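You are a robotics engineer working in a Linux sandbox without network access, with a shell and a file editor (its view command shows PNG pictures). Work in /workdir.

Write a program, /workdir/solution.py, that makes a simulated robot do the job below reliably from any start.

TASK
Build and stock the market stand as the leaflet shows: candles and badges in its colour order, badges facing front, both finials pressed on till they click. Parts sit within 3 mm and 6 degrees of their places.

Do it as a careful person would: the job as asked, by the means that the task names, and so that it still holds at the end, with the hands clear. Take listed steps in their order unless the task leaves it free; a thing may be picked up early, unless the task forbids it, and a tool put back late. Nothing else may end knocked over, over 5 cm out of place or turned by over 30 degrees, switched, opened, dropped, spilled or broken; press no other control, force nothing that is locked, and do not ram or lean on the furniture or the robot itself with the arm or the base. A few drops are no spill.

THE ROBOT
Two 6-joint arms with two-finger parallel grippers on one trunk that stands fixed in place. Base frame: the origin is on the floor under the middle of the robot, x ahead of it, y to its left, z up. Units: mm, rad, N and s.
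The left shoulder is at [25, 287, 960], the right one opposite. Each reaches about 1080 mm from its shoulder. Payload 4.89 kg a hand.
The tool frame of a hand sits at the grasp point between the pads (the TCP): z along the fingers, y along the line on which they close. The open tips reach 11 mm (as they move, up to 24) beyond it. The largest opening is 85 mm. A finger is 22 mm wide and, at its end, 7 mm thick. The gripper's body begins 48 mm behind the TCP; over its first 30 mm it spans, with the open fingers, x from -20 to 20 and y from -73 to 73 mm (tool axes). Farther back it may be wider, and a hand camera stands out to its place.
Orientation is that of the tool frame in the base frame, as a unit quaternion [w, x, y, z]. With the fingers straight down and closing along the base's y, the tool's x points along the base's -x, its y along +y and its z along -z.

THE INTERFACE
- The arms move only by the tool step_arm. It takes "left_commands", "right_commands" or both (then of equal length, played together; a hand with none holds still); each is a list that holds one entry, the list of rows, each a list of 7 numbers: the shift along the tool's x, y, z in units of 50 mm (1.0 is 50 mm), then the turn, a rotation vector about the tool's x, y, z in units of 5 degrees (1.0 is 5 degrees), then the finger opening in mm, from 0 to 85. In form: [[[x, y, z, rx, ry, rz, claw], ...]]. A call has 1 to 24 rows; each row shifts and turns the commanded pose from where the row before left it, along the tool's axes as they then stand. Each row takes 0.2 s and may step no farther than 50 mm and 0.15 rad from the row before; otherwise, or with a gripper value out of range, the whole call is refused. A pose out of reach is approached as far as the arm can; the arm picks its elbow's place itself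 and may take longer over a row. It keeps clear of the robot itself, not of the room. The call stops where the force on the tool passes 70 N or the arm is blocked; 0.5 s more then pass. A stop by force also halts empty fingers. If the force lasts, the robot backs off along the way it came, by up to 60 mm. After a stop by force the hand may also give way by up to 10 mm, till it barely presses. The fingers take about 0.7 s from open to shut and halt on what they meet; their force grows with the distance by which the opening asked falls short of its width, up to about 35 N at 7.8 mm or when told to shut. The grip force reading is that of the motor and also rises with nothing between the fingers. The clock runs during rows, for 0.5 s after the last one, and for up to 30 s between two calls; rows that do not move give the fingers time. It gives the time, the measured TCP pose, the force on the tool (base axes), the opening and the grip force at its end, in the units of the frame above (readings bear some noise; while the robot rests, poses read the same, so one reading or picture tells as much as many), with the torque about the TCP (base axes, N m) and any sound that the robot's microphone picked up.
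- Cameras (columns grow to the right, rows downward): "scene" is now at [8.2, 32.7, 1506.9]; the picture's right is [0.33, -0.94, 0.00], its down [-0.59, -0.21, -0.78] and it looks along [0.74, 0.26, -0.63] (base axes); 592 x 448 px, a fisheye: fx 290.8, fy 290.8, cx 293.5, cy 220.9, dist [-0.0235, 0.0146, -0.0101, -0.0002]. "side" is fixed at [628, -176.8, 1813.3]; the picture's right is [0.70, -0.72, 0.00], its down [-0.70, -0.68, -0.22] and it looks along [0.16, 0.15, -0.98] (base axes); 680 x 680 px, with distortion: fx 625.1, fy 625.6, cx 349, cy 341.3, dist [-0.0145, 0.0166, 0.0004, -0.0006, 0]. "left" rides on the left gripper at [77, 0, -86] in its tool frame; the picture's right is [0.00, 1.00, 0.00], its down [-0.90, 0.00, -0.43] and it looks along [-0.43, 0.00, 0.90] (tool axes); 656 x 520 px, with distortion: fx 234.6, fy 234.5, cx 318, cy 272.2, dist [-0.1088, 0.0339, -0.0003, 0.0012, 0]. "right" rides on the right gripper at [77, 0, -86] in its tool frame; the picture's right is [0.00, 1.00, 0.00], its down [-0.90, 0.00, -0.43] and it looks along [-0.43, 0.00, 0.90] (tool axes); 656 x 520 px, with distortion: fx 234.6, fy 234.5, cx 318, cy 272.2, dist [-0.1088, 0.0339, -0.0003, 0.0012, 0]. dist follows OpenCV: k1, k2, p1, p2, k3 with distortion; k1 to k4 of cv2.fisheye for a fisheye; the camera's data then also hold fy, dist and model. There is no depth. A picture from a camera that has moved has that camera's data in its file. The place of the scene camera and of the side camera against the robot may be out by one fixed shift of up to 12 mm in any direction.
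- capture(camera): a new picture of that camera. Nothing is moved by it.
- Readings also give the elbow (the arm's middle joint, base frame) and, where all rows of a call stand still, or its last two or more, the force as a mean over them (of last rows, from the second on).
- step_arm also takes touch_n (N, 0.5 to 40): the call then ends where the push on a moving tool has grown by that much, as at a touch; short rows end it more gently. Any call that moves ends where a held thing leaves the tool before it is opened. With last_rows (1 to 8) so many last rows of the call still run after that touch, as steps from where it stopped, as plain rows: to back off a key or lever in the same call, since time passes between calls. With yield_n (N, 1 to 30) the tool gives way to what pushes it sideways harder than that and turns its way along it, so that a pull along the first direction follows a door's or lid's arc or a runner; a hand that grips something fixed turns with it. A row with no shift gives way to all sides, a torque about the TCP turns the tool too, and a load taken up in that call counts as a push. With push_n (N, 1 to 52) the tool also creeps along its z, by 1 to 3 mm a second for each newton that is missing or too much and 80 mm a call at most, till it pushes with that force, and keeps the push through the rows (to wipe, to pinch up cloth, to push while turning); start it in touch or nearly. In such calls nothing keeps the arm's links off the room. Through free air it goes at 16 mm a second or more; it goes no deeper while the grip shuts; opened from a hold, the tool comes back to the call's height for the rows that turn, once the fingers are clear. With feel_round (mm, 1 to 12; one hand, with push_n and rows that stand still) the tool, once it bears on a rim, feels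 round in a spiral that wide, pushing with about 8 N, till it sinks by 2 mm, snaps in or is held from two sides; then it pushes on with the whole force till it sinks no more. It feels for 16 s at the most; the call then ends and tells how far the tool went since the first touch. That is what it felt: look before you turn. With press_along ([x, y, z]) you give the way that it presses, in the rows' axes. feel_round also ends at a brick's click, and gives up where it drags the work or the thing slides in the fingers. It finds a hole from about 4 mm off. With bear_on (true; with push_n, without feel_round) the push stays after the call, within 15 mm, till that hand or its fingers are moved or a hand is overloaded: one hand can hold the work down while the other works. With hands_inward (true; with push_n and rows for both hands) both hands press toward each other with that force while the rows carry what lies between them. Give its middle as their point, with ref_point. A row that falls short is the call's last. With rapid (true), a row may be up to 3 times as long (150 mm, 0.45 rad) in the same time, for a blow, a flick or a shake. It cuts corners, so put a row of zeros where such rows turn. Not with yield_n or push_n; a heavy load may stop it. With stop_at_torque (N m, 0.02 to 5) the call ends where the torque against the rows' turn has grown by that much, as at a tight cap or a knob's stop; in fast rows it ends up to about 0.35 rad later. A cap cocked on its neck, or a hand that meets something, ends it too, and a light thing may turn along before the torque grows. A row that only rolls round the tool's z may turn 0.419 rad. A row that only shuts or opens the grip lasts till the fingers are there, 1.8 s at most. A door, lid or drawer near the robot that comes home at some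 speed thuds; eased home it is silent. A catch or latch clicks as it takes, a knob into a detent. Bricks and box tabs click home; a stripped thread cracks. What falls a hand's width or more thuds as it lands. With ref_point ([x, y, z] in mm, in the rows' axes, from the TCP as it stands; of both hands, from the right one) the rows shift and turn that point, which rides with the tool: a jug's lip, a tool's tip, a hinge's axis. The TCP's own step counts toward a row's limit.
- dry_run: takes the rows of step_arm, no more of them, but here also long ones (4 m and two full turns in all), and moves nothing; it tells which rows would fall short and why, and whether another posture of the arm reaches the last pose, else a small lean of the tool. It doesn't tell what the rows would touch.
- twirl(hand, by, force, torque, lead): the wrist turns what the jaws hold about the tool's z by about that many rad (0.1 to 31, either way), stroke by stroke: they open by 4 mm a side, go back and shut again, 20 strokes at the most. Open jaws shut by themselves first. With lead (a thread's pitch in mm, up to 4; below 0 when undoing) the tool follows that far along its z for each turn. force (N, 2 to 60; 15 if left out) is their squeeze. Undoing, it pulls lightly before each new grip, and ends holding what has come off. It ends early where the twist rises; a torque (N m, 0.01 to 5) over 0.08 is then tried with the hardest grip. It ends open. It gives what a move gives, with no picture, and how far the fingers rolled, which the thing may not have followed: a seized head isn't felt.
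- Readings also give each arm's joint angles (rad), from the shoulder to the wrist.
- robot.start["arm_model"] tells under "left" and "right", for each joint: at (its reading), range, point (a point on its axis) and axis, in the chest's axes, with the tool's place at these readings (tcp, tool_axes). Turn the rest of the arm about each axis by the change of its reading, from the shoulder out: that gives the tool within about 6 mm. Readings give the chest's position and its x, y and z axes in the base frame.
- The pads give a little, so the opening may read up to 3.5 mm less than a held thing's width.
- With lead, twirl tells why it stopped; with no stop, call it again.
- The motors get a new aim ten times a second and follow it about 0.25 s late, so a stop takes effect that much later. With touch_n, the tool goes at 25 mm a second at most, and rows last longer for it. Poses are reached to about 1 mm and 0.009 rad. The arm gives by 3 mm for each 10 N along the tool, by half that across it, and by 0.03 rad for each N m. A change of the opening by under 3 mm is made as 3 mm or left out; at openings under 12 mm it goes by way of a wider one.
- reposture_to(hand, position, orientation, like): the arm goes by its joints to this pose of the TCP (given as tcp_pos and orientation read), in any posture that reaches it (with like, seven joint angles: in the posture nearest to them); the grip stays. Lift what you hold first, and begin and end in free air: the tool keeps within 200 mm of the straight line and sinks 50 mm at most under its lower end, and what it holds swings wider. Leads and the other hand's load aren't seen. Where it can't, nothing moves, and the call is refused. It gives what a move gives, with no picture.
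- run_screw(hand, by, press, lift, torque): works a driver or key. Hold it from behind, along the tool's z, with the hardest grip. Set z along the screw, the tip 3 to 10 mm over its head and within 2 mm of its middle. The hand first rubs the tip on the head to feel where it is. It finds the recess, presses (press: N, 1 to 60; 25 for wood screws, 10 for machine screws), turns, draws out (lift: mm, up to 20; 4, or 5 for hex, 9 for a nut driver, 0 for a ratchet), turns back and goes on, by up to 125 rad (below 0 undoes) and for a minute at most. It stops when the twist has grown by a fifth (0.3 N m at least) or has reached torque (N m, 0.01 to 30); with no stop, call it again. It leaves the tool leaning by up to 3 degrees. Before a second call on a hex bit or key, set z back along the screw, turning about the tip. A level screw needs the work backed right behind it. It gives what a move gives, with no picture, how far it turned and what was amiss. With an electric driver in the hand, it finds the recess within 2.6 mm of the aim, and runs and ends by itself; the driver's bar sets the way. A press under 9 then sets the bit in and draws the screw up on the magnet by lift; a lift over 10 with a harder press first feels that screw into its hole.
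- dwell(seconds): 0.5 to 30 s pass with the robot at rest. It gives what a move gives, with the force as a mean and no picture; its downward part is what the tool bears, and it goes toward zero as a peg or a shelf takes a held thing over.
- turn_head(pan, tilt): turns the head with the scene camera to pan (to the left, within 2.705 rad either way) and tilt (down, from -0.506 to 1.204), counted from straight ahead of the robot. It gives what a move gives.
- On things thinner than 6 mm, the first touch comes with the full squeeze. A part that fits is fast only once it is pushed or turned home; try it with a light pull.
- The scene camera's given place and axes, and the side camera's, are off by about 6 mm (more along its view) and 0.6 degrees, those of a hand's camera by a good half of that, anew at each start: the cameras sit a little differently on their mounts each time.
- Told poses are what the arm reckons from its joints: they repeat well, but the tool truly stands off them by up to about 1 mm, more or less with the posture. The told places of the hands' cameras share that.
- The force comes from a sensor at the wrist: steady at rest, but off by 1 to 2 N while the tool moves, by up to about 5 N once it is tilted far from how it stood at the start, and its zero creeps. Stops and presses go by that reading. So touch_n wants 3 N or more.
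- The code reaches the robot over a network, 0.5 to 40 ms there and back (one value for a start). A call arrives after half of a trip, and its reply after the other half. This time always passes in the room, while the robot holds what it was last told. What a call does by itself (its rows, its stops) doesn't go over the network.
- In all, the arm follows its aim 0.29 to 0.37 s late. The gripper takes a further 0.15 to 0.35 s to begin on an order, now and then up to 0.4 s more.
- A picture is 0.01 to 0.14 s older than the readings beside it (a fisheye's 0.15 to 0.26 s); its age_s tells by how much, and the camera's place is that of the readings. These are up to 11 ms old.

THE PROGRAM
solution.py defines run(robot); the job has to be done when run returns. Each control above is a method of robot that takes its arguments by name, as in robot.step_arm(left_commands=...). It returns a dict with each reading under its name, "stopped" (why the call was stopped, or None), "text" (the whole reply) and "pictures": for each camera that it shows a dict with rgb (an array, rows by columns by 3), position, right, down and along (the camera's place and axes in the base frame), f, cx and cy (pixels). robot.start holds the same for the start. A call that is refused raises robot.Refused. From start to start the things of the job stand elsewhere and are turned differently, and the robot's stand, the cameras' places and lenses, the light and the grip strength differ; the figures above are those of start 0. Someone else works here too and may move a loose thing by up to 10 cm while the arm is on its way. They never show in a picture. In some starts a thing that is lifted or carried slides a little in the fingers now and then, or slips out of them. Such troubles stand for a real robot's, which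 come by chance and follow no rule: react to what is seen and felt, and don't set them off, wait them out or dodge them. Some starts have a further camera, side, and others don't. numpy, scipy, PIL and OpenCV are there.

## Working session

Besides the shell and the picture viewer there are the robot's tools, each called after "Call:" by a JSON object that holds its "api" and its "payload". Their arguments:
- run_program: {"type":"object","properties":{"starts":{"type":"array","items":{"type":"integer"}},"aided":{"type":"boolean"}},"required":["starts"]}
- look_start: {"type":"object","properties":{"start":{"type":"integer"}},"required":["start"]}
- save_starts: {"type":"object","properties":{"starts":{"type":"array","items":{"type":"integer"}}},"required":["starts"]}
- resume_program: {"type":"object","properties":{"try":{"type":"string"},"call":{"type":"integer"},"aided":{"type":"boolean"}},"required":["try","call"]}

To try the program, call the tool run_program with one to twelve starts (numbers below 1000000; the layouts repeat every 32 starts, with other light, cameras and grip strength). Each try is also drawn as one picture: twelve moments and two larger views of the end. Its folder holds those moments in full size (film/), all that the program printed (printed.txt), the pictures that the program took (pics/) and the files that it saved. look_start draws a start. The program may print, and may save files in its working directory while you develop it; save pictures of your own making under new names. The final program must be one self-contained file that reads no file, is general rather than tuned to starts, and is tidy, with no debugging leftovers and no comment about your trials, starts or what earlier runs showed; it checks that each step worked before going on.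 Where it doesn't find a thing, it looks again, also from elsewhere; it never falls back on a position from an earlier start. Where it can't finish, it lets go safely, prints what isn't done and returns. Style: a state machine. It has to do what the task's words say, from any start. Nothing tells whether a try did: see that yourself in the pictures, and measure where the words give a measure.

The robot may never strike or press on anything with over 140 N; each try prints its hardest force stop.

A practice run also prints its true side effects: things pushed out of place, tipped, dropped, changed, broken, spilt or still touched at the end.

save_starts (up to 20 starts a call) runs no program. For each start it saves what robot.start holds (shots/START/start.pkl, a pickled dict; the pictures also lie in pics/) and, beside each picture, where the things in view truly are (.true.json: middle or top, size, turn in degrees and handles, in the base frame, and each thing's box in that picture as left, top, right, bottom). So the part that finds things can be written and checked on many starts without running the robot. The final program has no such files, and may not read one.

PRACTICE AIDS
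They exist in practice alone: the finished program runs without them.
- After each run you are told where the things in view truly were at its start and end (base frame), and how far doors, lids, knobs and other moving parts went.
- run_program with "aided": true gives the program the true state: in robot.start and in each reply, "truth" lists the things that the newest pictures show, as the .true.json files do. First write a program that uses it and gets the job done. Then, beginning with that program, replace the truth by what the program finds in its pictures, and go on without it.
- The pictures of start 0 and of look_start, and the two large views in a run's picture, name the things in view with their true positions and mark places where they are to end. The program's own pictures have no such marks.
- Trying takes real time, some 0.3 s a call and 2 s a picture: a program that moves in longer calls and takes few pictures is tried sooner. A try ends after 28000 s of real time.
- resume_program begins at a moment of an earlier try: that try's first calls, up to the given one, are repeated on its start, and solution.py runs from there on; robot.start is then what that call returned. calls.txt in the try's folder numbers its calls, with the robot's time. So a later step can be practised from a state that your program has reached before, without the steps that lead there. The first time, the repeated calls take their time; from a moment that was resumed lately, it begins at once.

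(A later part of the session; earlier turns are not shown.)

```bash
cd /workdir && ls -la . src dev runs && cat build.sh && cat src/a_geom.py src/b_shapes.py
```

```text
.:
total 124
drwxr-xr-x 10 agent agent  4096 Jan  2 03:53 .
drwxr-xr-x 22 root  root   4096 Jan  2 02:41 ..
drwxr-xr-x  2 agent agent  4096 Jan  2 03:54 __pycache__
-rwxr-xr-x  1 agent agent   281 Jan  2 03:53 build.sh
drwxr-xr-x  2 agent agent  4096 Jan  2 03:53 dev
drwxr-xr-x  2 agent agent  4096 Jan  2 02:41 pics
drwxr-xr-x 21 agent agent  4096 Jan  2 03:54 runs
-rw-r--r--  1 agent agent   844 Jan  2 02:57 sheet.py
drwxr-xr-x 34 agent agent  4096 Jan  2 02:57 shots
-rw-r--r--  1 agent agent 69725 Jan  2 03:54 solution.py
drwxr-xr-x  2 agent agent  4096 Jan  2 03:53 src
drwxr-xr-x  3 agent agent  4096 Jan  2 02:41 start0
-rw-r--r--  1 agent agent   604 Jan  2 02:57 tab.py
drwxr-xr-x  2 agent agent  4096 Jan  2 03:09 v

dev:
total 136
drwxr-xr-x  2 agent agent  4096 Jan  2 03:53 .
drwxr-xr-x 10 agent agent  4096 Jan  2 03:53 ..
-rw-r--r--  1 agent agent  1795 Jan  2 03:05 a_geom.py
-rw-r--r--  1 agent agent  5348 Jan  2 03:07 b_shapes.py
-rw-r--r--  1 agent agent 11687 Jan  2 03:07 c_fit.py
-rw-r--r--  1 agent agent  2101 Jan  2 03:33 col.py
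-rw-r--r--  1 agent agent  1074 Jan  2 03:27 leaf0.py
-rw-r--r--  1 agent agent  2233 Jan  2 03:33 lib.py
-rw-r--r--  1 agent agent  2279 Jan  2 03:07 m2.py
-rw-r--r--  1 agent agent  4955 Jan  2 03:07 meas.py
-rw-r--r--  1 agent agent   429 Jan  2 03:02 mont.py
-rw-r--r--  1 agent agent  1780 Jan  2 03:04 rect.py
-rw-r--r--  1 agent agent  1242 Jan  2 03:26 sheet2.py
-rw-r--r--  1 agent agent  1439 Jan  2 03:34 t_find.py
-rw-r--r--  1 agent agent   649 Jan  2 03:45 t_free.py
-rw-r--r--  1 agent agent   487 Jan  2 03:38 t_lay.py
-rw-r--r--  1 agent agent   912 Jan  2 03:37 t_leaf.py
-rw-r--r--  1 agent agent   955 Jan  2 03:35 t_mask.py
-rw-r--r--  1 agent agent  1660 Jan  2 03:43 t_plan.py
-rw-r--r--  1 agent agent  2085 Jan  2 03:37 t_prof.py
-rw-r--r--  1 agent agent  1004 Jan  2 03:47 t_read.py
-rw-r--r--  1 agent agent   387 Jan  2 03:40 t_sign.py
-rw-r--r--  1 agent agent  1691 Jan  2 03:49 t_slide.py
-rw-r--r--  1 agent agent  1161 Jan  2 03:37 t_tray.py
-rw-r--r--  1 agent agent  2962 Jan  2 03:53 tail.py
-rw-r--r--  1 agent agent  1459 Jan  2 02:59 x1.py
-rw-r--r--  1 agent agent  2095 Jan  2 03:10 x2.py
-rw-r--r--  1 agent agent  1724 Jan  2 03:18 x3.py
-rw-r--r--  1 agent agent   990 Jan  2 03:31 x4.py
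-rw-r--r--  1 agent agent  2160 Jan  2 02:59 xlib.py

runs:
total 84
drwxr-xr-x 21 agent agent 4096 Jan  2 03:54 .
drwxr-xr-x 10 agent agent 4096 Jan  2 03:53 ..
drwxr-xr-x  3 agent agent 4096 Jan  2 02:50 002_start1
drwxr-xr-x  4 agent agent 4096 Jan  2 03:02 004_start0
drwxr-xr-x  4 agent agent 4096 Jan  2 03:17 005_start0
drwxr-xr-x  4 agent agent 4096 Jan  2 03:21 006_start0
drwxr-xr-x  4 agent agent 4096 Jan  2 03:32 007_start1
drwxr-xr-x  4 agent agent 4096 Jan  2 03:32 007_start12
drwxr-xr-x  4 agent agent 4096 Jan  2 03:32 007_start15
drwxr-xr-x  4 agent agent 4096 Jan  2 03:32 007_start17
drwxr-xr-x  4 agent agent 4096 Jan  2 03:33 007_start21
drwxr-xr-x  4 agent agent 4096 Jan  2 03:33 007_start26
drwxr-xr-x  4 agent agent 4096 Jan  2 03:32 007_start27
drwxr-xr-x  4 agent agent 4096 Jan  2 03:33 007_start28
drwxr-xr-x  4 agent agent 4096 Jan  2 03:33 007_start30
drwxr-xr-x  4 agent agent 4096 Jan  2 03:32 007_start5
drwxr-xr-x  4 agent agent 4096 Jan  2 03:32 007_start6
drwxr-xr-x  4 agent agent 4096 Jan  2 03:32 007_start9
drwxr-xr-x  4 agent agent 4096 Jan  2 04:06 008_start0
drwxr-xr-x  4 agent agent 4096 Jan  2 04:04 008_start17
drwxr-xr-x  4 agent agent 4096 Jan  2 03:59 008_start26

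src:
total 88
drwxr-xr-x  2 agent agent  4096 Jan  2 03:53 .
drwxr-xr-x 10 agent agent  4096 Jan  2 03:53 ..
-rw-r--r--  1 agent agent  1831 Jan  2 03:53 a_geom.py
-rw-r--r--  1 agent agent 11177 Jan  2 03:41 b_shapes.py
-rw-r--r--  1 agent agent 14995 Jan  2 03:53 c_fit.py
-rw-r--r--  1 agent agent  4832 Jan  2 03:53 d_find.py
-rw-r--r--  1 agent agent  6579 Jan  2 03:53 e_arm.py
-rw-r--r--  1 agent agent 10363 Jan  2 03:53 f_plan.py
-rw-r--r--  1 agent agent 16986 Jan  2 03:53 g_job.py
#!/bin/bash
# build.sh [final | RUN CALL]
cd /workdir
if [ "$1" = final ]; then cat src/*.py | grep -v '#dev$' > solution.py
else cat src/*.py dev/tail.py > solution.py
  [ -n "$1" ] && sed -i "s/^RESUME = None/RESUME = ('$1', $2)/" solution.py
fi
python -m py_compile solution.py
import copy
import itertools

import cv2
import numpy as np
from scipy.ndimage import distance_transform_edt, gaussian_filter1d
from scipy.spatial.transform import Rotation

# ---------------------------------------------------------------------------
# Geometry helpers (mm; poses are 4 x 4 matrices)
# ---------------------------------------------------------------------------

EX, EY, EZ = np.eye(3)


def unit(v):
    v = np.asarray(v, float)
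    return v / np.maximum(np.linalg.norm(v, axis=-1, keepdims=True), 1e-9)


def pose(position=(0, 0, 0), axes=None):
    T = np.eye(4)
    T[:3, 3] = position
    if axes is not None:
        T[:3, :3] = axes
    return T


def shift(x=0.0, y=0.0, z=0.0):
    return pose((x, y, z))


def spin(vector):
    """Rotation matrix of a rotation vector in rad."""
    return cv2.Rodrigues(np.asarray(vector, float))[0]


def turn(axis, degrees):
    return pose(axes=spin(np.asarray(axis, float) * np.radians(degrees)))


def rotvec(R):
    return Rotation.from_matrix(R[:3, :3]).as_rotvec()


def inverse(T):
    return pose(-T[:3, :3].T @ T[:3, 3], T[:3, :3].T)


def carry(T, points):
    return np.asarray(points, float) @ T[:3, :3].T + T[:3, 3]


def nudged(T, twist):
    """T shifted and turned by a small twist given in its own axes."""
    return T @ pose(twist[:3], spin(twist[3:]))


def twist_between(A, B):
    D = inverse(A) @ B
    return np.r_[D[:3, 3], rotvec(D)]


def distance(A, B):
    return float(np.linalg.norm(A[:3, 3] - B[:3, 3]))


def angle(A, B):
    return float(np.degrees(np.linalg.norm(rotvec(A[:3, :3].T @ B[:3, :3]))))


def yaw_of(T):
    return float(np.degrees(np.arctan2(T[1, 0], T[0, 0])))


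def lean_of(T):
    return float(np.degrees(np.arccos(np.clip(T[2, 2], -1, 1))))


def at_height(T, z):
    return pose((T[0, 3], T[1, 3], z), T[:3, :3])


# ---------------------------------------------------------------------------
# Shapes
# ---------------------------------------------------------------------------

OUTLINE, RIM, PAINT = 0, 1, 2


class Shape:
    """Edges for the camera to match, boxes that hide or block, and marks of colour."""

    def __init__(self):
        self.rows = []          # point, tangent, two faces' normals, ways and widths, kind
        self.boxes = []         # middle and half size of boxes that enclose it
        self.cores = []         # the same of boxes that it encloses
        self.rounds = []        # radius, bottom and top of turned sections
        self.marks = []         # point, colour, and weight (below 0: not of that colour)

    def box(self, low, high, core=1.0):
        low, high = np.array(low, float), np.array(high, float)
        self.boxes.append(np.r_[(low + high) / 2, np.abs(high - low) / 2])
        self.cores.append(self.boxes[-1] * (1, 1, 1, core, core, 1))
        return self

    def sample(self, point, tangent, face_a, face_b, kind):
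        self.rows.append(np.r_[point, tangent, face_a[0], face_a[1], face_a[2],
                               face_b[0], face_b[1], face_b[2], kind])

    def edge(self, a, b, face_a, face_b, kind=OUTLINE, step=4.0):
        """A straight edge; a face is its normal, its way from the edge and its width."""
        a, b = np.array(a, float), np.array(b, float)
        length = np.linalg.norm(b - a)
        margin = min(1.5, length * 0.3) / length
        for s in np.linspace(margin, 1 - margin, max(2, int(length / step))):
            self.sample(a + s * (b - a), unit(b - a), face_a, face_b, kind)
        return self

    def prism(self, outline, low, high, axes=np.eye(3), kind=OUTLINE, step=4.0):
        """An anticlockwise outline drawn out along the third of the axes; a hole runs clockwise."""
        u, v, w = np.asarray(axes, float)
        corners = [x * u + y * v for x, y in outline]
        for before, a, b in zip(np.roll(corners, 1, 0), corners, np.roll(corners, -1, 0)):
            along, earlier = unit(b - a), unit(a - before)
            out, length = np.cross(along, w), np.linalg.norm(b - a)
            for level, up in ((high, w), (low, -w)):
                self.edge(a + level * w, b + level * w, (up, -out, 10), (out, -up, high - low), kind, step)
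            if kind == OUTLINE and np.cross(earlier, along) @ w > 0:
                self.edge(a + low * w, a + high * w, (out, along, length),
                          (np.cross(earlier, w), -earlier, np.linalg.norm(a - before)), kind, min(step, 2.0))
        return self

    def block(self, length, width, height, step=4.0):
        x, y = length / 2, width / 2
        self.prism([(-x, -y), (x, -y), (x, y), (-x, y)], 0, height, step=step)
        return self.box((-x, -y, 0), (x, y, height))

    def slot(self, x, y, length, width, low, high):
        a, b = length / 2, width / 2
        return self.prism([(x - a, y - b), (x - a, y + b), (x + a, y + b), (x + a, y - b)],
                          low, high, kind=RIM, step=3.0)

    def bore(self, x, y, radius, low, high):
        for out in compass(int(8 + 1.5 * radius)):
            for level, up in ((high, EZ), (low, -EZ)):
                self.sample(radius * out + (x, y, level), np.cross(EZ, out),
                            (up, out, 5), (-out, -up, high - low), RIM)
        return self

    def turned(self, radius, low, high, ends=(-1, 1)):
        self.rounds.append((radius, low, high))
        for out in compass(int(10 + 2 * radius)):
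            for end in ends:
                self.sample(radius * out + (0, 0, high if end > 0 else low), np.cross(EZ, out),
                            (end * EZ, -out, 2 * radius), (out, -end * EZ, high - low), OUTLINE)
        return self.box((-radius, -radius, low), (radius, radius, high), core=0.68)

    def mark(self, xs, ys, z, colour, weight, T=np.eye(4)):
        """A grid of marks that share the weight."""
        points = [(x, y, z) for x in xs for y in ys]
        self.marks += [(carry(T, p), colour, weight / len(points)) for p in points]
        return self

    def mark_top(self, length, width, z, colour, ring=0.5):
        """Marks just inside a top face, and just outside it, where its colour ends."""
        x, y = length / 2, width / 2
        xs, ys = np.linspace(5 - x, x - 5, 11), np.linspace(4 - y, y - 4, 2 + int(width / 45))
        self.mark(xs, ys, z, colour, 1.0)
        return self.mark(xs, (-y - 8, y + 8), z, colour, -ring).mark((-x - 8, x + 8), ys, z, colour, -ring / 2)

    def done(self):
        self.rows, self.boxes, self.cores = np.array(self.rows), np.array(self.boxes), np.array(self.cores)
        return self

    def edges_from(self, eye):
        """The edge samples, with the flanks of turned sections as seen from eye."""
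        flanks = Shape()
        reach, towards = np.hypot(*eye[:2]), np.arctan2(eye[1], eye[0])
        front = np.array([np.cos(towards), np.sin(towards), 0])
        for radius, low, high in self.rounds:
            for sign in (-1, 1) if reach > 1.3 * radius else ():
                out = spin(sign * np.arccos(radius / reach) * EZ) @ front
                flanks.edge(radius * out + low * EZ, radius * out + high * EZ,
                            (front, -out, 2 * radius), (-front, -out, 2 * radius), step=2.5)
        return np.vstack([self.rows, *flanks.rows])


def compass(count):
    return [np.array([np.cos(a), np.sin(a), 0]) for a in np.linspace(0, 2 * np.pi, count, endpoint=False)]


def finger_reach(opening):
    """How far the finger tips stand beyond the TCP."""
    return float(np.sqrt(57.5 ** 2 - (opening / 2 - 5.7) ** 2) - 33.0)


def finger_boxes(opening):
    """Middle and half size, in the tool's axes, of boxes that enclose the fingers."""
    inner, tip = opening / 2, finger_reach(opening)
    shape = Shape()
    for side in (-1, 1):
        shape.box((-11, side * inner, tip - 38), (11, side * (inner + 7.5), tip))
        shape.box((-13.5, side * (inner + 5), tip - 42), (13.5, side * (inner + 14), tip - 5))
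        shape.box((-20, side * inner * 0.6, -52), (20, side * (inner + 28), tip - 37))
        shape.box((-14, side * inner, -52), (14, side * min(inner + 44, 73), tip - 52))
    return np.array(shape.boxes)


PALM = np.array(Shape().box((-20, -73, -80), (20, 73, -48)).boxes)
HAND_BODY = np.array(Shape().box((-20, -73, -80), (20, 73, -48)).box((-42, -48, -290), (42, 48, -78))
                     .box((20, -32, -130), (102, 32, -70)).boxes)


# ---------------------------------------------------------------------------
# The kit. A part's origin is the middle of its foot; the fingers close along its y.
# ---------------------------------------------------------------------------

TABLE_Z = 740.0
RACK_Z = 756.0
TRAY_TOP = 16.0
ROW = np.array([-1.5, -0.5, 0.5, 1.5])
SHEET = turn(EX, 60.0)          # the leaflet's face from the middle of its foot: x right, y up the page


def base_shape():
    shape = Shape().block(300, 140, 20).mark_top(300, 140, 20, "wood")
    for x in (-1, 1):
        shape.slot(125 * x, 0, 9.9, 101, 8, 20)
        shape.edge((110 * x, -62, 20.3), (110 * x, -69, 20.3), (EZ, -x * EX, 7), (EZ, x * EX, 10), PAINT, 2)
    shape.edge((-110, -62, 20.3), (110, -62, 20.3), (EZ, -EY, 7), (EZ, EY, 10), PAINT)
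    shape.mark((-125, 125), np.linspace(-40, 40, 5), 20, "dark", 0.5)
    return shape.mark(np.linspace(-100, 100, 9), (-65,), 20, "red", 0.4)


def side_shape():
    outline = [(-50, 0), (50, 0), (50, 12), (60, 12), (60, 84), (43, 84), (43, 100), (17, 100), (17, 84),
               (0, 84), (0, 48), (-17, 48), (-17, 64), (-43, 64), (-43, 48), (-60, 48), (-60, 12), (-50, 12)]
    shape = Shape().prism(outline, -4.5, 4.5, (EX, EZ, -EY), step=3)
    for x0, x1, z0, z1 in ((-50, 50, 0, 12), (-60, 60, 12, 48), (0, 60, 48, 84),
                           (-43, -17, 48, 64), (17, 43, 84, 100)):
        shape.box((x0, -4.5, z0), (x1, 4.5, z1))
    return shape


def shelf_shape(colour):
    shape = Shape().block(280, 54, 12).mark_top(280, 54, 12, colour)
    for x in (-1, 1):
        shape.slot(125 * x, 0, 10, 27, 0, 12)
        if colour == "teal":
            shape.bore(100 * x, 0, 3.85, 0, 12)
    for i in ROW:
        if colour == "teal":
            shape.slot(44 * i, 0, 37, 2.8, 0, 12)
        else:
            shape.bore(54 * i, 0, 11.7, 0, 12)
    return shape


def sign_shape():
    shape = Shape().block(224, 16, 36).bore(-100, 0, 4.35, 0, 36).bore(100, 0, 4.35, 0, 36)
    return shape.mark_top(224, 16, 36, "white", ring=0.7).mark((-100, 100), (0,), 36, "dark", 0.2)


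def tray_shape():
    shape = Shape().block(240, 290, TRAY_TOP, step=6).mark_top(240, 290, TRAY_TOP, "wood")
    return shape.mark((35, 90), (30, 70, 110), 50, "brown", 0.4)


def leaflet_shape():
    shape = Shape().prism([(-215, 0), (215, 0), (215, 300), (-215, 300)], -2, 0, SHEET[:3, :3].T, step=8)
    for up in range(0, 300, 30):
        low, high = carry(SHEET, (-215, up, 0)), carry(SHEET, (215, up + 30, 0))
        shape.box(low, (215, 200, high[2]), core=0.0)
    across = np.linspace(45, 150, 6)
    shape.mark(across, (24, 38), 0, "reddish", 1.0, SHEET).mark(across, (52, 70), 0, "greenish", 0.7, SHEET)
    shape.mark((-195, -175, -35, -15, 10, 195), (20, 60), 0, "white", 0.5, SHEET)
    return shape.mark((-125, -105, -85), (32, 52), 0, "white", -0.3, SHEET)


SHAPES = {name: shape.done() for name, shape in {
    "base": base_shape(),
    "tray": tray_shape(),
    "leaflet": leaflet_shape(),
    "side": side_shape(),
    "candle shelf": shelf_shape("pink"),
    "badge shelf": shelf_shape("teal"),
    "sign": sign_shape(),
    "badge": Shape().block(36, 2, 56, step=3).box((-13, -5, 15.5), (13, -1, 41.5), core=0.7),
    "candle": Shape().turned(11, 0, 76).box((-6, -6, 76), (6, 6, 85), core=0.2),
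    "post": Shape().turned(3.5, 0, 11, (-1,)).turned(7, 11, 82).turned(4, 82, 119, (1,)).turned(2.6, 119, 127, (1,)),
    "finial": Shape().turned(10, 0, 10, ends=(-1,)).box((-7, -7, 10), (7, 7, 18), core=0.5)
                     .mark((-4, 4), (-4, 4), 12, "red", 1.0).mark((-16, 16), (-16, 16), 8, "red", -1.0),
}.items()}


class Thing:
    """Something in the room. Its pose counts from its parent, from the tool that holds it, or from the base frame."""

    def __init__(self, kind, colour, T, parent=None):
        self.kind, self.colour, self.shape = kind, colour, SHAPES[kind]
        self.pose, self.parent, self.holder = T, parent, None
        self.pivot = np.zeros(3)

    def __str__(self):
        return f"{self.colour} {self.kind}"

    def world(self, view=None):
        if self.holder:
            return (view.tool if view and view.hand is self.holder else self.holder.tool) @ self.pose
        return self.parent.world() @ self.pose if self.parent else self.pose

    def lineage(self):
        return [self] + (self.parent.lineage() if self.parent else [])

    def put(self, T, parent=None):
        """Let it rest at the pose T in the base frame, and go with the parent from now on."""
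        self.pose = inverse(parent.world()) @ T if parent else T
        self.parent, self.holder, self.pivot = parent, None, np.zeros(3)
```

```bash
cd /workdir && cat src/c_fit.py src/d_find.py
```

```text
# ---------------------------------------------------------------------------
# Pictures, and fitting shapes to their edges
# ---------------------------------------------------------------------------

EDGE_NOISE = 0.8                # pixels; generous, as neighbouring samples err together
MOUNT_SPREAD = (4.0, 0.45)      # mm and degrees by which a camera may sit off its told place
POSE_SPREAD = (0.5, 0.1)        # the same for the pose that a picture was taken from

TABLE_COLOUR = np.array([163.0, 168.0, 161.0])      # what the table top is balanced to

# Colour: hue range in degrees, saturation range, brightness range.
COLOURS = {
    "wood": ((20, 70), (0.09, 0.62), (90, 999)),
    "cream": ((-180, 180), (0.0, 0.45), (110, 999)),
    "white": ((-180, 180), (0.0, 0.135), (196, 999)),
    "grey": ((-180, 180), (0.0, 0.11), (50, 215)),
    "dark": ((-180, 180), (0.0, 1.0), (0, 150)),
    "reddish": ((-45, 12), (0.22, 1.0), (60, 999)),
    "greenish": ((90, 200), (0.14, 1.0), (30, 999)),
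    "brown": ((5, 34), (0.25, 0.9), (18, 190)),
    "amber": ((16, 40), (0.45, 1.0), (70, 999)),
    "teal": ((162, 198), (0.33, 1.0), (35, 999)),
    "pink": ((-72, -10), (0.06, 0.7), (70, 999)),
    "red": ((-14, 11), (0.45, 1.0), (45, 999)),
    "orange": ((14, 40), (0.55, 1.0), (60, 999)),
    "yellow": ((40, 64), (0.5, 1.0), (70, 999)),
    "green": ((95, 156), (0.3, 1.0), (25, 999)),
    "blue": ((204, 240), (0.4, 1.0), (30, 999)),
    "purple": ((250, 296), (0.3, 1.0), (30, 999)),
}


def hsv_of(rgb):
    hsv = cv2.cvtColor(np.asarray(rgb, np.float32).reshape(-1, 1, 3), cv2.COLOR_RGB2HSV)
    return [channel.reshape(rgb.shape[:-1]) for channel in hsv[:, 0].T]


def is_colour(rgb, name):
    hue, sat, val = hsv_of(rgb)
    (h0, h1), (s0, s1), (v0, v1) = COLOURS[name]
    return ((hue - h0) % 360 <= h1 - h0) & (sat >= s0) & (sat <= s1) & (val >= v0) & (val <= v1)


def likeness(rgb, name):
    """From 0 to 1: how near colours are to the named one's hue, and how strong."""
    hue, sat, _ = hsv_of(rgb)
    off = (hue - np.mean(COLOURS[name][0]) + 180) % 360 - 180
    return np.exp(-(off / 24) ** 2) * np.clip((sat - 0.05) / 0.3, 0, 1)


def level_grid(xs, ys, cell, z):
    x, y = np.meshgrid(np.arange(*xs, cell), np.arange(*ys, cell), indexing="ij")
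    return np.stack([x, y, np.full_like(x, z)], -1)


def camera_pose(picture):
    u, _, vt = np.linalg.svd(np.array([picture["right"], picture["down"], picture["along"]], float).T)
    return pose(picture["position"], u @ vt)


class View:
    """A hand camera's picture with the pose that it was taken from."""

    def __init__(self, hand, picture, opening):
        self.hand, self.opening = hand, opening
        self.rgb = np.asarray(picture["rgb"], np.float32)
        self.told_tool = camera_pose(picture) @ inverse(hand.told_mount)
        self.focal = np.array([picture["f"], picture.get("fy", picture["f"])], float)
        self.centre = np.array([picture["cx"], picture["cy"]], float)
        self.dist = np.r_[picture.get("dist", []), np.zeros(5)][:5]
        self.wobble = np.zeros(6)
        self.balance()

    def balance(self):
        """Even out exposure and colour cast by the grey of the table top."""
        points = level_grid((620, 1060), (-520, 560), 10.0, TABLE_Z).reshape(-1, 3)
        seen = self.colours(self.pixels(points[self.shows(points)]))
        grey = seen[(seen.min(1) > 0.78 * seen.max(1)) & (seen[:, 1] > seen[:, 0] - 8) & (seen[:, 1] < 225)]
        if len(grey) > 300:
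            self.hand.gain = (TABLE_COLOUR / np.median(grey, 0)).astype(np.float32)
        self.rgb = self.rgb * self.hand.gain

    @property
    def eye(self):
        return nudged(self.told_tool @ self.hand.mount, self.wobble)

    @property
    def tool(self):
        return self.eye @ inverse(self.hand.mount)

    def lens(self, local):
        """Pixels of points given in the camera's axes."""
        k1, k2, p1, p2, k3 = self.dist
        depth = np.maximum(local[..., 2], 1.0)
        x, y = local[..., 0] / depth, local[..., 1] / depth
        r2 = np.minimum(x * x + y * y, 3.5)
        radial = 1 + r2 * (k1 + r2 * (k2 + r2 * k3))
        bent = np.stack([x * radial + 2 * p1 * x * y + p2 * (r2 + 2 * x * x),
                         y * radial + p1 * (r2 + 2 * y * y) + 2 * p2 * x * y], -1)
        return np.clip(bent, -9, 9) * self.focal + self.centre

    def pixels(self, points):
        return self.lens(carry(inverse(self.eye), points))

    def inside(self, uv, margin=6):
        height, width = self.rgb.shape[:2]
        return ((uv[..., 0] > margin) & (uv[..., 0] < width - 1 - margin)
                & (uv[..., 1] > margin) & (uv[..., 1] < height - 1 - margin))

    def shows(self, points):
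        """Which points are in the picture and not behind the gripper."""
        gripper = np.vstack([finger_boxes(self.opening), PALM])
        shown = self.inside(self.pixels(points))
        shown[shown] = ~hidden(self.eye[:3, 3], points[shown], [(self.tool, gripper)], 1.0, 2.0)
        return shown

    def moved_to(self, tool):
        """A stand-in for the view that the camera would have with the tool there."""
        view = copy.copy(self)
        view.told_tool, view.wobble = tool, np.zeros(6)
        return view

    def coverage(self, thing):
        """How much of a thing is in sight, and how large."""
        points = carry(thing.world(), thing.shape.rows[::3, :3])
        return (self.shows(points) / np.linalg.norm(points - self.eye[:3, 3], axis=1) ** 0.5).sum()

    def colours(self, uv):
        flat = uv.reshape(-1, 2).astype(np.float32)
        padded = np.zeros((-(-max(len(flat), 1) // 512) * 512, 2), np.float32)
        padded[:len(flat)] = flat
        out = cv2.remap(self.rgb, padded.reshape(-1, 512, 2), None, cv2.INTER_LINEAR,
                        borderMode=cv2.BORDER_REPLICATE)
        return out.reshape(-1, 3)[:len(flat)].reshape(*uv.shape[:-1], 3)


def hidden(eye, points, solids, grow, slack):
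    """Which points are hidden from eye by the solids, each a pose with its boxes."""
    blocked = np.zeros(len(points), bool)
    for T, boxes in solids:
        back = inverse(T)
        start = carry(back, eye)
        ray = carry(back, points) - start
        length = np.linalg.norm(ray, axis=1)
        ray = np.where(np.abs(ray) < 1e-6, 1e-6, ray)[:, None]
        half = np.maximum(boxes[:, 3:] + grow, 0.05)
        a, b = (boxes[:, :3] - half - start) / ray, (boxes[:, :3] + half - start) / ray
        enter, leave = np.minimum(a, b).max(2), np.maximum(a, b).min(2)
        blocked |= ((enter < leave) & (leave > 0) & (enter < (1 - slack / length)[:, None])).any(1)
    return blocked


def visible_edges(view, thing, others):
    """A thing's edge samples that the view shows: rows, pixels, outward normals, creases and trust."""
    T, eye = thing.world(view), view.eye[:3, 3]
    local_eye = carry(inverse(T), eye)
    rows = thing.shape.edges_from(local_eye)
    sight = unit(local_eye - rows[:, :3])
    shows_a, shows_b = (sight * rows[:, 6:9]).sum(1) > 0.03, (sight * rows[:, 13:16]).sum(1) > 0.03
    keep = np.where(rows[:, 20] == OUTLINE, shows_a | shows_b, shows_a) & view.shows(carry(T, rows[:, :3]))
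    rows, shows_a, shows_b = rows[keep], shows_a[keep], shows_b[keep]
    world = carry(T, rows[:, :3])
    uv = view.pixels(world)
    along = view.pixels(carry(T, rows[:, :3] + rows[:, 3:6])) - uv
    normal = unit(along[:, ::-1] * (1, -1))
    width_a, width_b = [((view.pixels(carry(T, rows[:, :3] + rows[:, i:i + 3] * rows[:, i + 3:i + 4])) - uv)
                         * normal).sum(1) for i in (9, 16)]
    normal *= -np.sign(np.where(shows_a, width_a, width_b))[:, None]
    narrow = (shows_a & (np.abs(width_a) < 2.2)) | (shows_b & (np.abs(width_b) < 2.2) & (rows[:, 20] == OUTLINE))
    crease = shows_a & shows_b & (rows[:, 20] == OUTLINE)
    keep = (np.linalg.norm(along, axis=1) > 0.25) & ~(narrow & crease)
    keep &= ~hidden(eye, world, [(T, thing.shape.cores)], -0.4, 1.2)
    keep &= ~hidden(eye, world, [(o.world(view), o.shape.boxes) for o in others if o is not thing], 0.3, 3.0)
    trust = np.where(narrow, 0.4, 1.0) * np.where(crease, 0.6, 1.0)
    return rows[keep], uv[keep], normal[keep], crease[keep], trust[keep]


class Match:
    """For each of a thing's edge samples in a view, the edges within reach pixels that could be it."""

    def __init__(self, view, thing, others, reach):
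        self.view, self.thing = view, thing
        rows, uv, self.normal, self.crease, trust = visible_edges(view, thing, others)
        self.points, kind = rows[:, :3], rows[:, 20]
        if len(rows) == 0:
            return
        across = np.arange(-reach - 3, reach + 3.1, 0.5)
        tangent = self.normal[:, ::-1] * (1, -1)
        grid = (uv[:, None, None] + across[None, :, None, None] * self.normal[:, None, None]
                + np.array([-1.5, -0.5, 0.5, 1.5])[None, None, :, None] * tangent[:, None, None])
        profile = view.colours(grid).mean(2)
        slope = 2 * gaussian_filter1d(profile, 1.3, axis=1, order=1, mode="nearest")
        strength = np.linalg.norm(slope, axis=2)
        own = is_colour(profile, thing.colour)
        if (kind == PAINT).any():
            own = np.where((kind == PAINT)[:, None], is_colour(profile, "red"), own | is_colour(profile, "red"))
        here, before, after = strength[:, 6:-6], strength[:, 5:-7], strength[:, 7:-5]
        good = (here > before) & (here >= after) & (here > 4.0) & (own[:, 3:-9] | own[:, 1:-11])
        good &= (kind != RIM)[:, None] | (slope[:, 6:-6].sum(2) < 0)
        score = np.where(good, here, 0.0)
        score = np.where(score > 0.3 * score.max(1, keepdims=True), score, 0.0)
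        offset = across[6:-6] + 0.25 * (before - after) / np.minimum(before + after - 2 * here, -1e-6)
        best = np.argsort(-score, 1)[:, :3]
        score = np.take_along_axis(score, best, 1)
        self.found = ((uv * self.normal).sum(1)[:, None]
                      + np.where(score > 0, np.take_along_axis(offset, best, 1), 1e3))
        self.trust = trust[:, None] * np.minimum(score / 15.0, 1.0)

    def errors(self):
        """Pixels from each sample to its nearest candidate, their weights, and the samples in the camera's axes."""
        local = carry(inverse(self.view.eye) @ self.thing.world(self.view), self.points)
        errors = self.found - (self.view.lens(local) * self.normal).sum(1)[:, None]
        nearest = np.abs(errors).argmin(1)[:, None]
        return np.take_along_axis(errors, nearest, 1)[:, 0], np.take_along_axis(self.trust, nearest, 1)[:, 0], local


def matches_of(views, things, others, reach):
    found = [Match(view, thing, others, reach) for view in views for thing in things]
    return [match for match in found if len(match.points)]


def edge_count(views, things, others):
    """How many of the things' outline samples lie on an edge of the pictures, and how many are in sight."""
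    errors = [m.errors()[0][~m.crease] for m in matches_of(views, things, others, 2)]
    errors = np.concatenate(errors) if errors else np.zeros(0)
    return int((np.abs(errors) < 1.2).sum()), len(errors)


def agreement(views, things, others):
    found, in_sight = edge_count(views, things, others)
    return found / max(in_sight, 10)


def presence(views, thing, others):
    """The share of a thing's body, as far as the views show it, that has its colour."""
    boxes = thing.shape.cores
    spots = np.array(list(itertools.product((-0.7, -0.25, 0.25, 0.7), repeat=3)))
    body = (boxes[:, None, :3] + spots * boxes[:, None, 3:]).reshape(-1, 3)
    shares = np.repeat(boxes[:, 3:].prod(1) / boxes[:, 3:].prod(1).sum(), len(spots)) / len(spots)
    coloured = in_sight = 0.0
    for view in views:
        points = carry(thing.world(view), body)
        solids = [(other.world(view), other.shape.boxes) for other in others if other is not thing]
        seen = view.shows(points) & ~hidden(view.eye[:3, 3], points, solids, 0.0, 1.0)
        in_sight += shares[seen].sum()
        coloured += shares[seen & is_colour(view.colours(view.pixels(points)), thing.colour)].sum()
    return coloured / max(in_sight, 0.1)


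def fit(views, free, others, reaches=(6, 3, 2), calibrate=False):
    """Move things until their edges lie on those of the pictures.

    free maps each thing to the spread that its pose may have: mm along and degrees about its
    own axes. With calibrate the cameras' mounts move too.
    """
    hands = list(dict.fromkeys(view.hand for view in views)) if calibrate else []
    owners = {**free, **dict.fromkeys(views, POSE_SPREAD), **dict.fromkeys(hands, MOUNT_SPREAD)}
    column = {owner: slice(6 * i, 6 * i + 6) for i, owner in enumerate(owners)}
    spread = np.array([np.repeat(values, 6 // len(values)) for values in owners.values()], float)
    stiffness = 1 / np.maximum(np.c_[spread[:, :3], np.radians(spread[:, 3:])].ravel(), 1e-6) ** 2
    start = {thing: thing.pose @ pose(thing.pivot) for thing in free}

    for reach in reaches:
        matches = matches_of(views, free, others, reach)
        for cutoff in np.geomspace(reach + 1.0, max(1.2, reach / 3), 4):
            drift = np.concatenate([twist_between(start[t], t.pose @ pose(t.pivot)) for t in free]
                                   + [v.wobble for v in views] + [twist_between(h.told_mount, h.mount) for h in hands])
            H, g = np.diag(stiffness), -stiffness * drift
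            for match in matches:
                view = match.view
                error, weight, local = match.errors()
                weight = weight * np.maximum(1 - (error / cutoff) ** 2, 0) ** 2 / EDGE_NOISE ** 2
                uv = view.lens(local)
                slope = np.stack([((view.lens(local + 0.05 * e) - uv) * match.normal).sum(1) / 0.05
                                  for e in np.eye(3)], 1)
                blocks = {}
                for thing in match.thing.lineage():
                    if thing in free:
                        frame = inverse(view.eye) @ thing.world(view) @ pose(thing.pivot)
                        own = slope @ frame[:3, :3]
                        blocks[thing] = np.c_[own, np.cross(carry(inverse(frame), local), own)]
                if match.thing.holder is not view.hand:
                    for owner in (view, view.hand) if calibrate else (view,):
                        blocks[owner] = -np.c_[slope, np.cross(local, slope)]
                J, used = np.hstack(list(blocks.values())), np.r_[tuple(column[owner] for owner in blocks)]
                H[np.ix_(used, used)] += J.T @ (J * weight[:, None])
                g[used] += J.T @ (weight * np.clip(error, -50, 50))
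            step = np.linalg.solve(H, g)
            for thing in free:
                thing.pose = nudged(thing.pose @ pose(thing.pivot), step[column[thing]]) @ pose(-thing.pivot)
            for view in views:
                view.wobble = view.wobble + step[column[view]]
            for hand in hands:
                hand.mount = nudged(hand.mount, step[column[hand]])


# ---------------------------------------------------------------------------
# Finding things on the table
# ---------------------------------------------------------------------------

WORK_AREA = ((520.0, 1280.0), (-640.0, 700.0))
CELL = 4.0


class ColourMap:
    """What some views say about the colours on level planes over the table: 1 yes, -1 no, 0 not seen."""

    def __init__(self, views, known=(), area=WORK_AREA):
        self.views, self.area = views, area
        self.solids = [(thing.world(), thing.shape.boxes) for thing in known]
        self.levels, self.layers = {}, {}

    def level(self, z):
        if z not in self.levels:
            points = level_grid(*self.area, CELL, z)
            flat, self.levels[z] = points.reshape(-1, 3), []
            for view in self.views:
                seen = view.shows(flat)
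                seen[seen] = ~hidden(view.eye[:3, 3], flat[seen], self.solids, 2.0, 6.0)
                self.levels[z].append((seen.reshape(points.shape[:2]), view.colours(view.pixels(points))))
        return self.levels[z]

    def layer(self, z, colour):
        z = TABLE_Z + 6.0 * round((z - TABLE_Z) / 6.0)
        if (z, colour) not in self.layers:
            votes = sum(seen * (2.0 * is_colour(rgb, colour) - 1) for seen, rgb in self.level(z))
            count = sum(seen.astype(float) for seen, _ in self.level(z))
            self.layers[z, colour] = np.pad((votes / np.maximum(count, 1)).astype(np.float32), 60)
        return self.layers[z, colour]

    def places(self, marks, stance, yaws, count):
        """The best level places for a thing with these marks that stands like stance: score and pose."""
        points = carry(stance, [point for point, _, _ in marks])
        layers = [self.layer(point[2], colour) for point, (_, colour, _) in zip(points, marks)]
        weights = np.array([weight for _, _, weight in marks], np.float32)
        rows, columns = np.array(layers[0].shape) - 120
        scores = np.zeros((len(yaws), rows, columns), np.float32)
        for score, yaw in zip(scores, yaws):
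            cells = np.round(carry(turn(EZ, yaw), points)[:, :2] / CELL).astype(int) + 60
            for (i, j), layer, weight in zip(cells, layers, weights / np.abs(weights).sum()):
                score += weight * layer[i:i + rows, j:j + columns]
        found = []
        for _ in range(count):
            k, i, j = np.unravel_index(scores.argmax(), scores.shape)
            place = shift(self.area[0][0] + i * CELL, self.area[1][0] + j * CELL) @ turn(EZ, yaws[k]) @ stance
            found.append((float(scores[k, i, j]), place))
            alike = np.abs((np.asarray(yaws) - yaws[k] + 180) % 360 - 180) < 20
            scores[alike, max(i - 4, 0):i + 5, max(j - 4, 0):j + 5] = -9
        return found

    def room_around(self, thing):
        """A function that tells how far points lie inside the free table top, were the thing not there."""
        points = level_grid(*self.area, CELL, TABLE_Z)
        own = (np.abs(carry(inverse(thing.world()), points)[..., :2]) < thing.shape.boxes[0, 3:5] + 6).all(-1)
        free = cv2.medianBlur(np.uint8(own | (self.layer(TABLE_Z, "grey")[60:-60, 60:-60] > 0)), 3)
        room = CELL * (distance_transform_edt(free) - distance_transform_edt(1 - free))

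        def room_at(spots):
            cells = np.round((spots[..., :2] - points[0, 0, :2]) / CELL).astype(int)
            return room[tuple(np.moveaxis(np.clip(cells, 0, np.array(room.shape) - 1), -1, 0))]
        return room_at


def best_order(table, colours):
    """The likeliest order of the colours and its lead over the next, from a table [guess, place, colour]."""
    scores = {order: np.sqrt(table[:, range(len(order)), order]).mean(1).max()
              for order in itertools.permutations(range(len(colours)))}
    first, second = sorted(scores, key=scores.get, reverse=True)[:2]
    return [colours[i] for i in first], scores[first] - scores[second]


def read_row(view, leaflet, spots, colours):
    """The order in which the leaflet shows the colours at its spots, and how sure that is."""
    guesses, patch = level_grid((-7, 7.1), (-5, 5.1), 1.0, 0.0), level_grid((-2, 2.1), (-2, 2.1), 2.0, 0.0)
    points = guesses.reshape(-1, 1, 1, 3) + np.array(spots)[:, None] + patch.reshape(-1, 3)
    points = carry(leaflet.world() @ SHEET, points)
    around = carry(leaflet.world() @ SHEET, level_grid((-45, 5), (15, 85), 5.0, 0.0).reshape(-1, 3))
    rgb = view.colours(view.pixels(points)) / np.median(view.colours(view.pixels(around)), 0)
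    return best_order(np.stack([(likeness(rgb, name) * view.shows(points)).mean(2) for name in colours], 2), colours)


FULL_TURN, HALF_TURN = np.arange(-180, 180, 3.0), np.arange(-90, 90, 2.0)
ON_TABLE = (6, 6, 0.3, 0.05, 0.05, 3)
LEANING = (8, 8, 0.3, 0.3, 0.05, 4)
ON_RACK = (8, 8, 6, 1, 6, 3)
```

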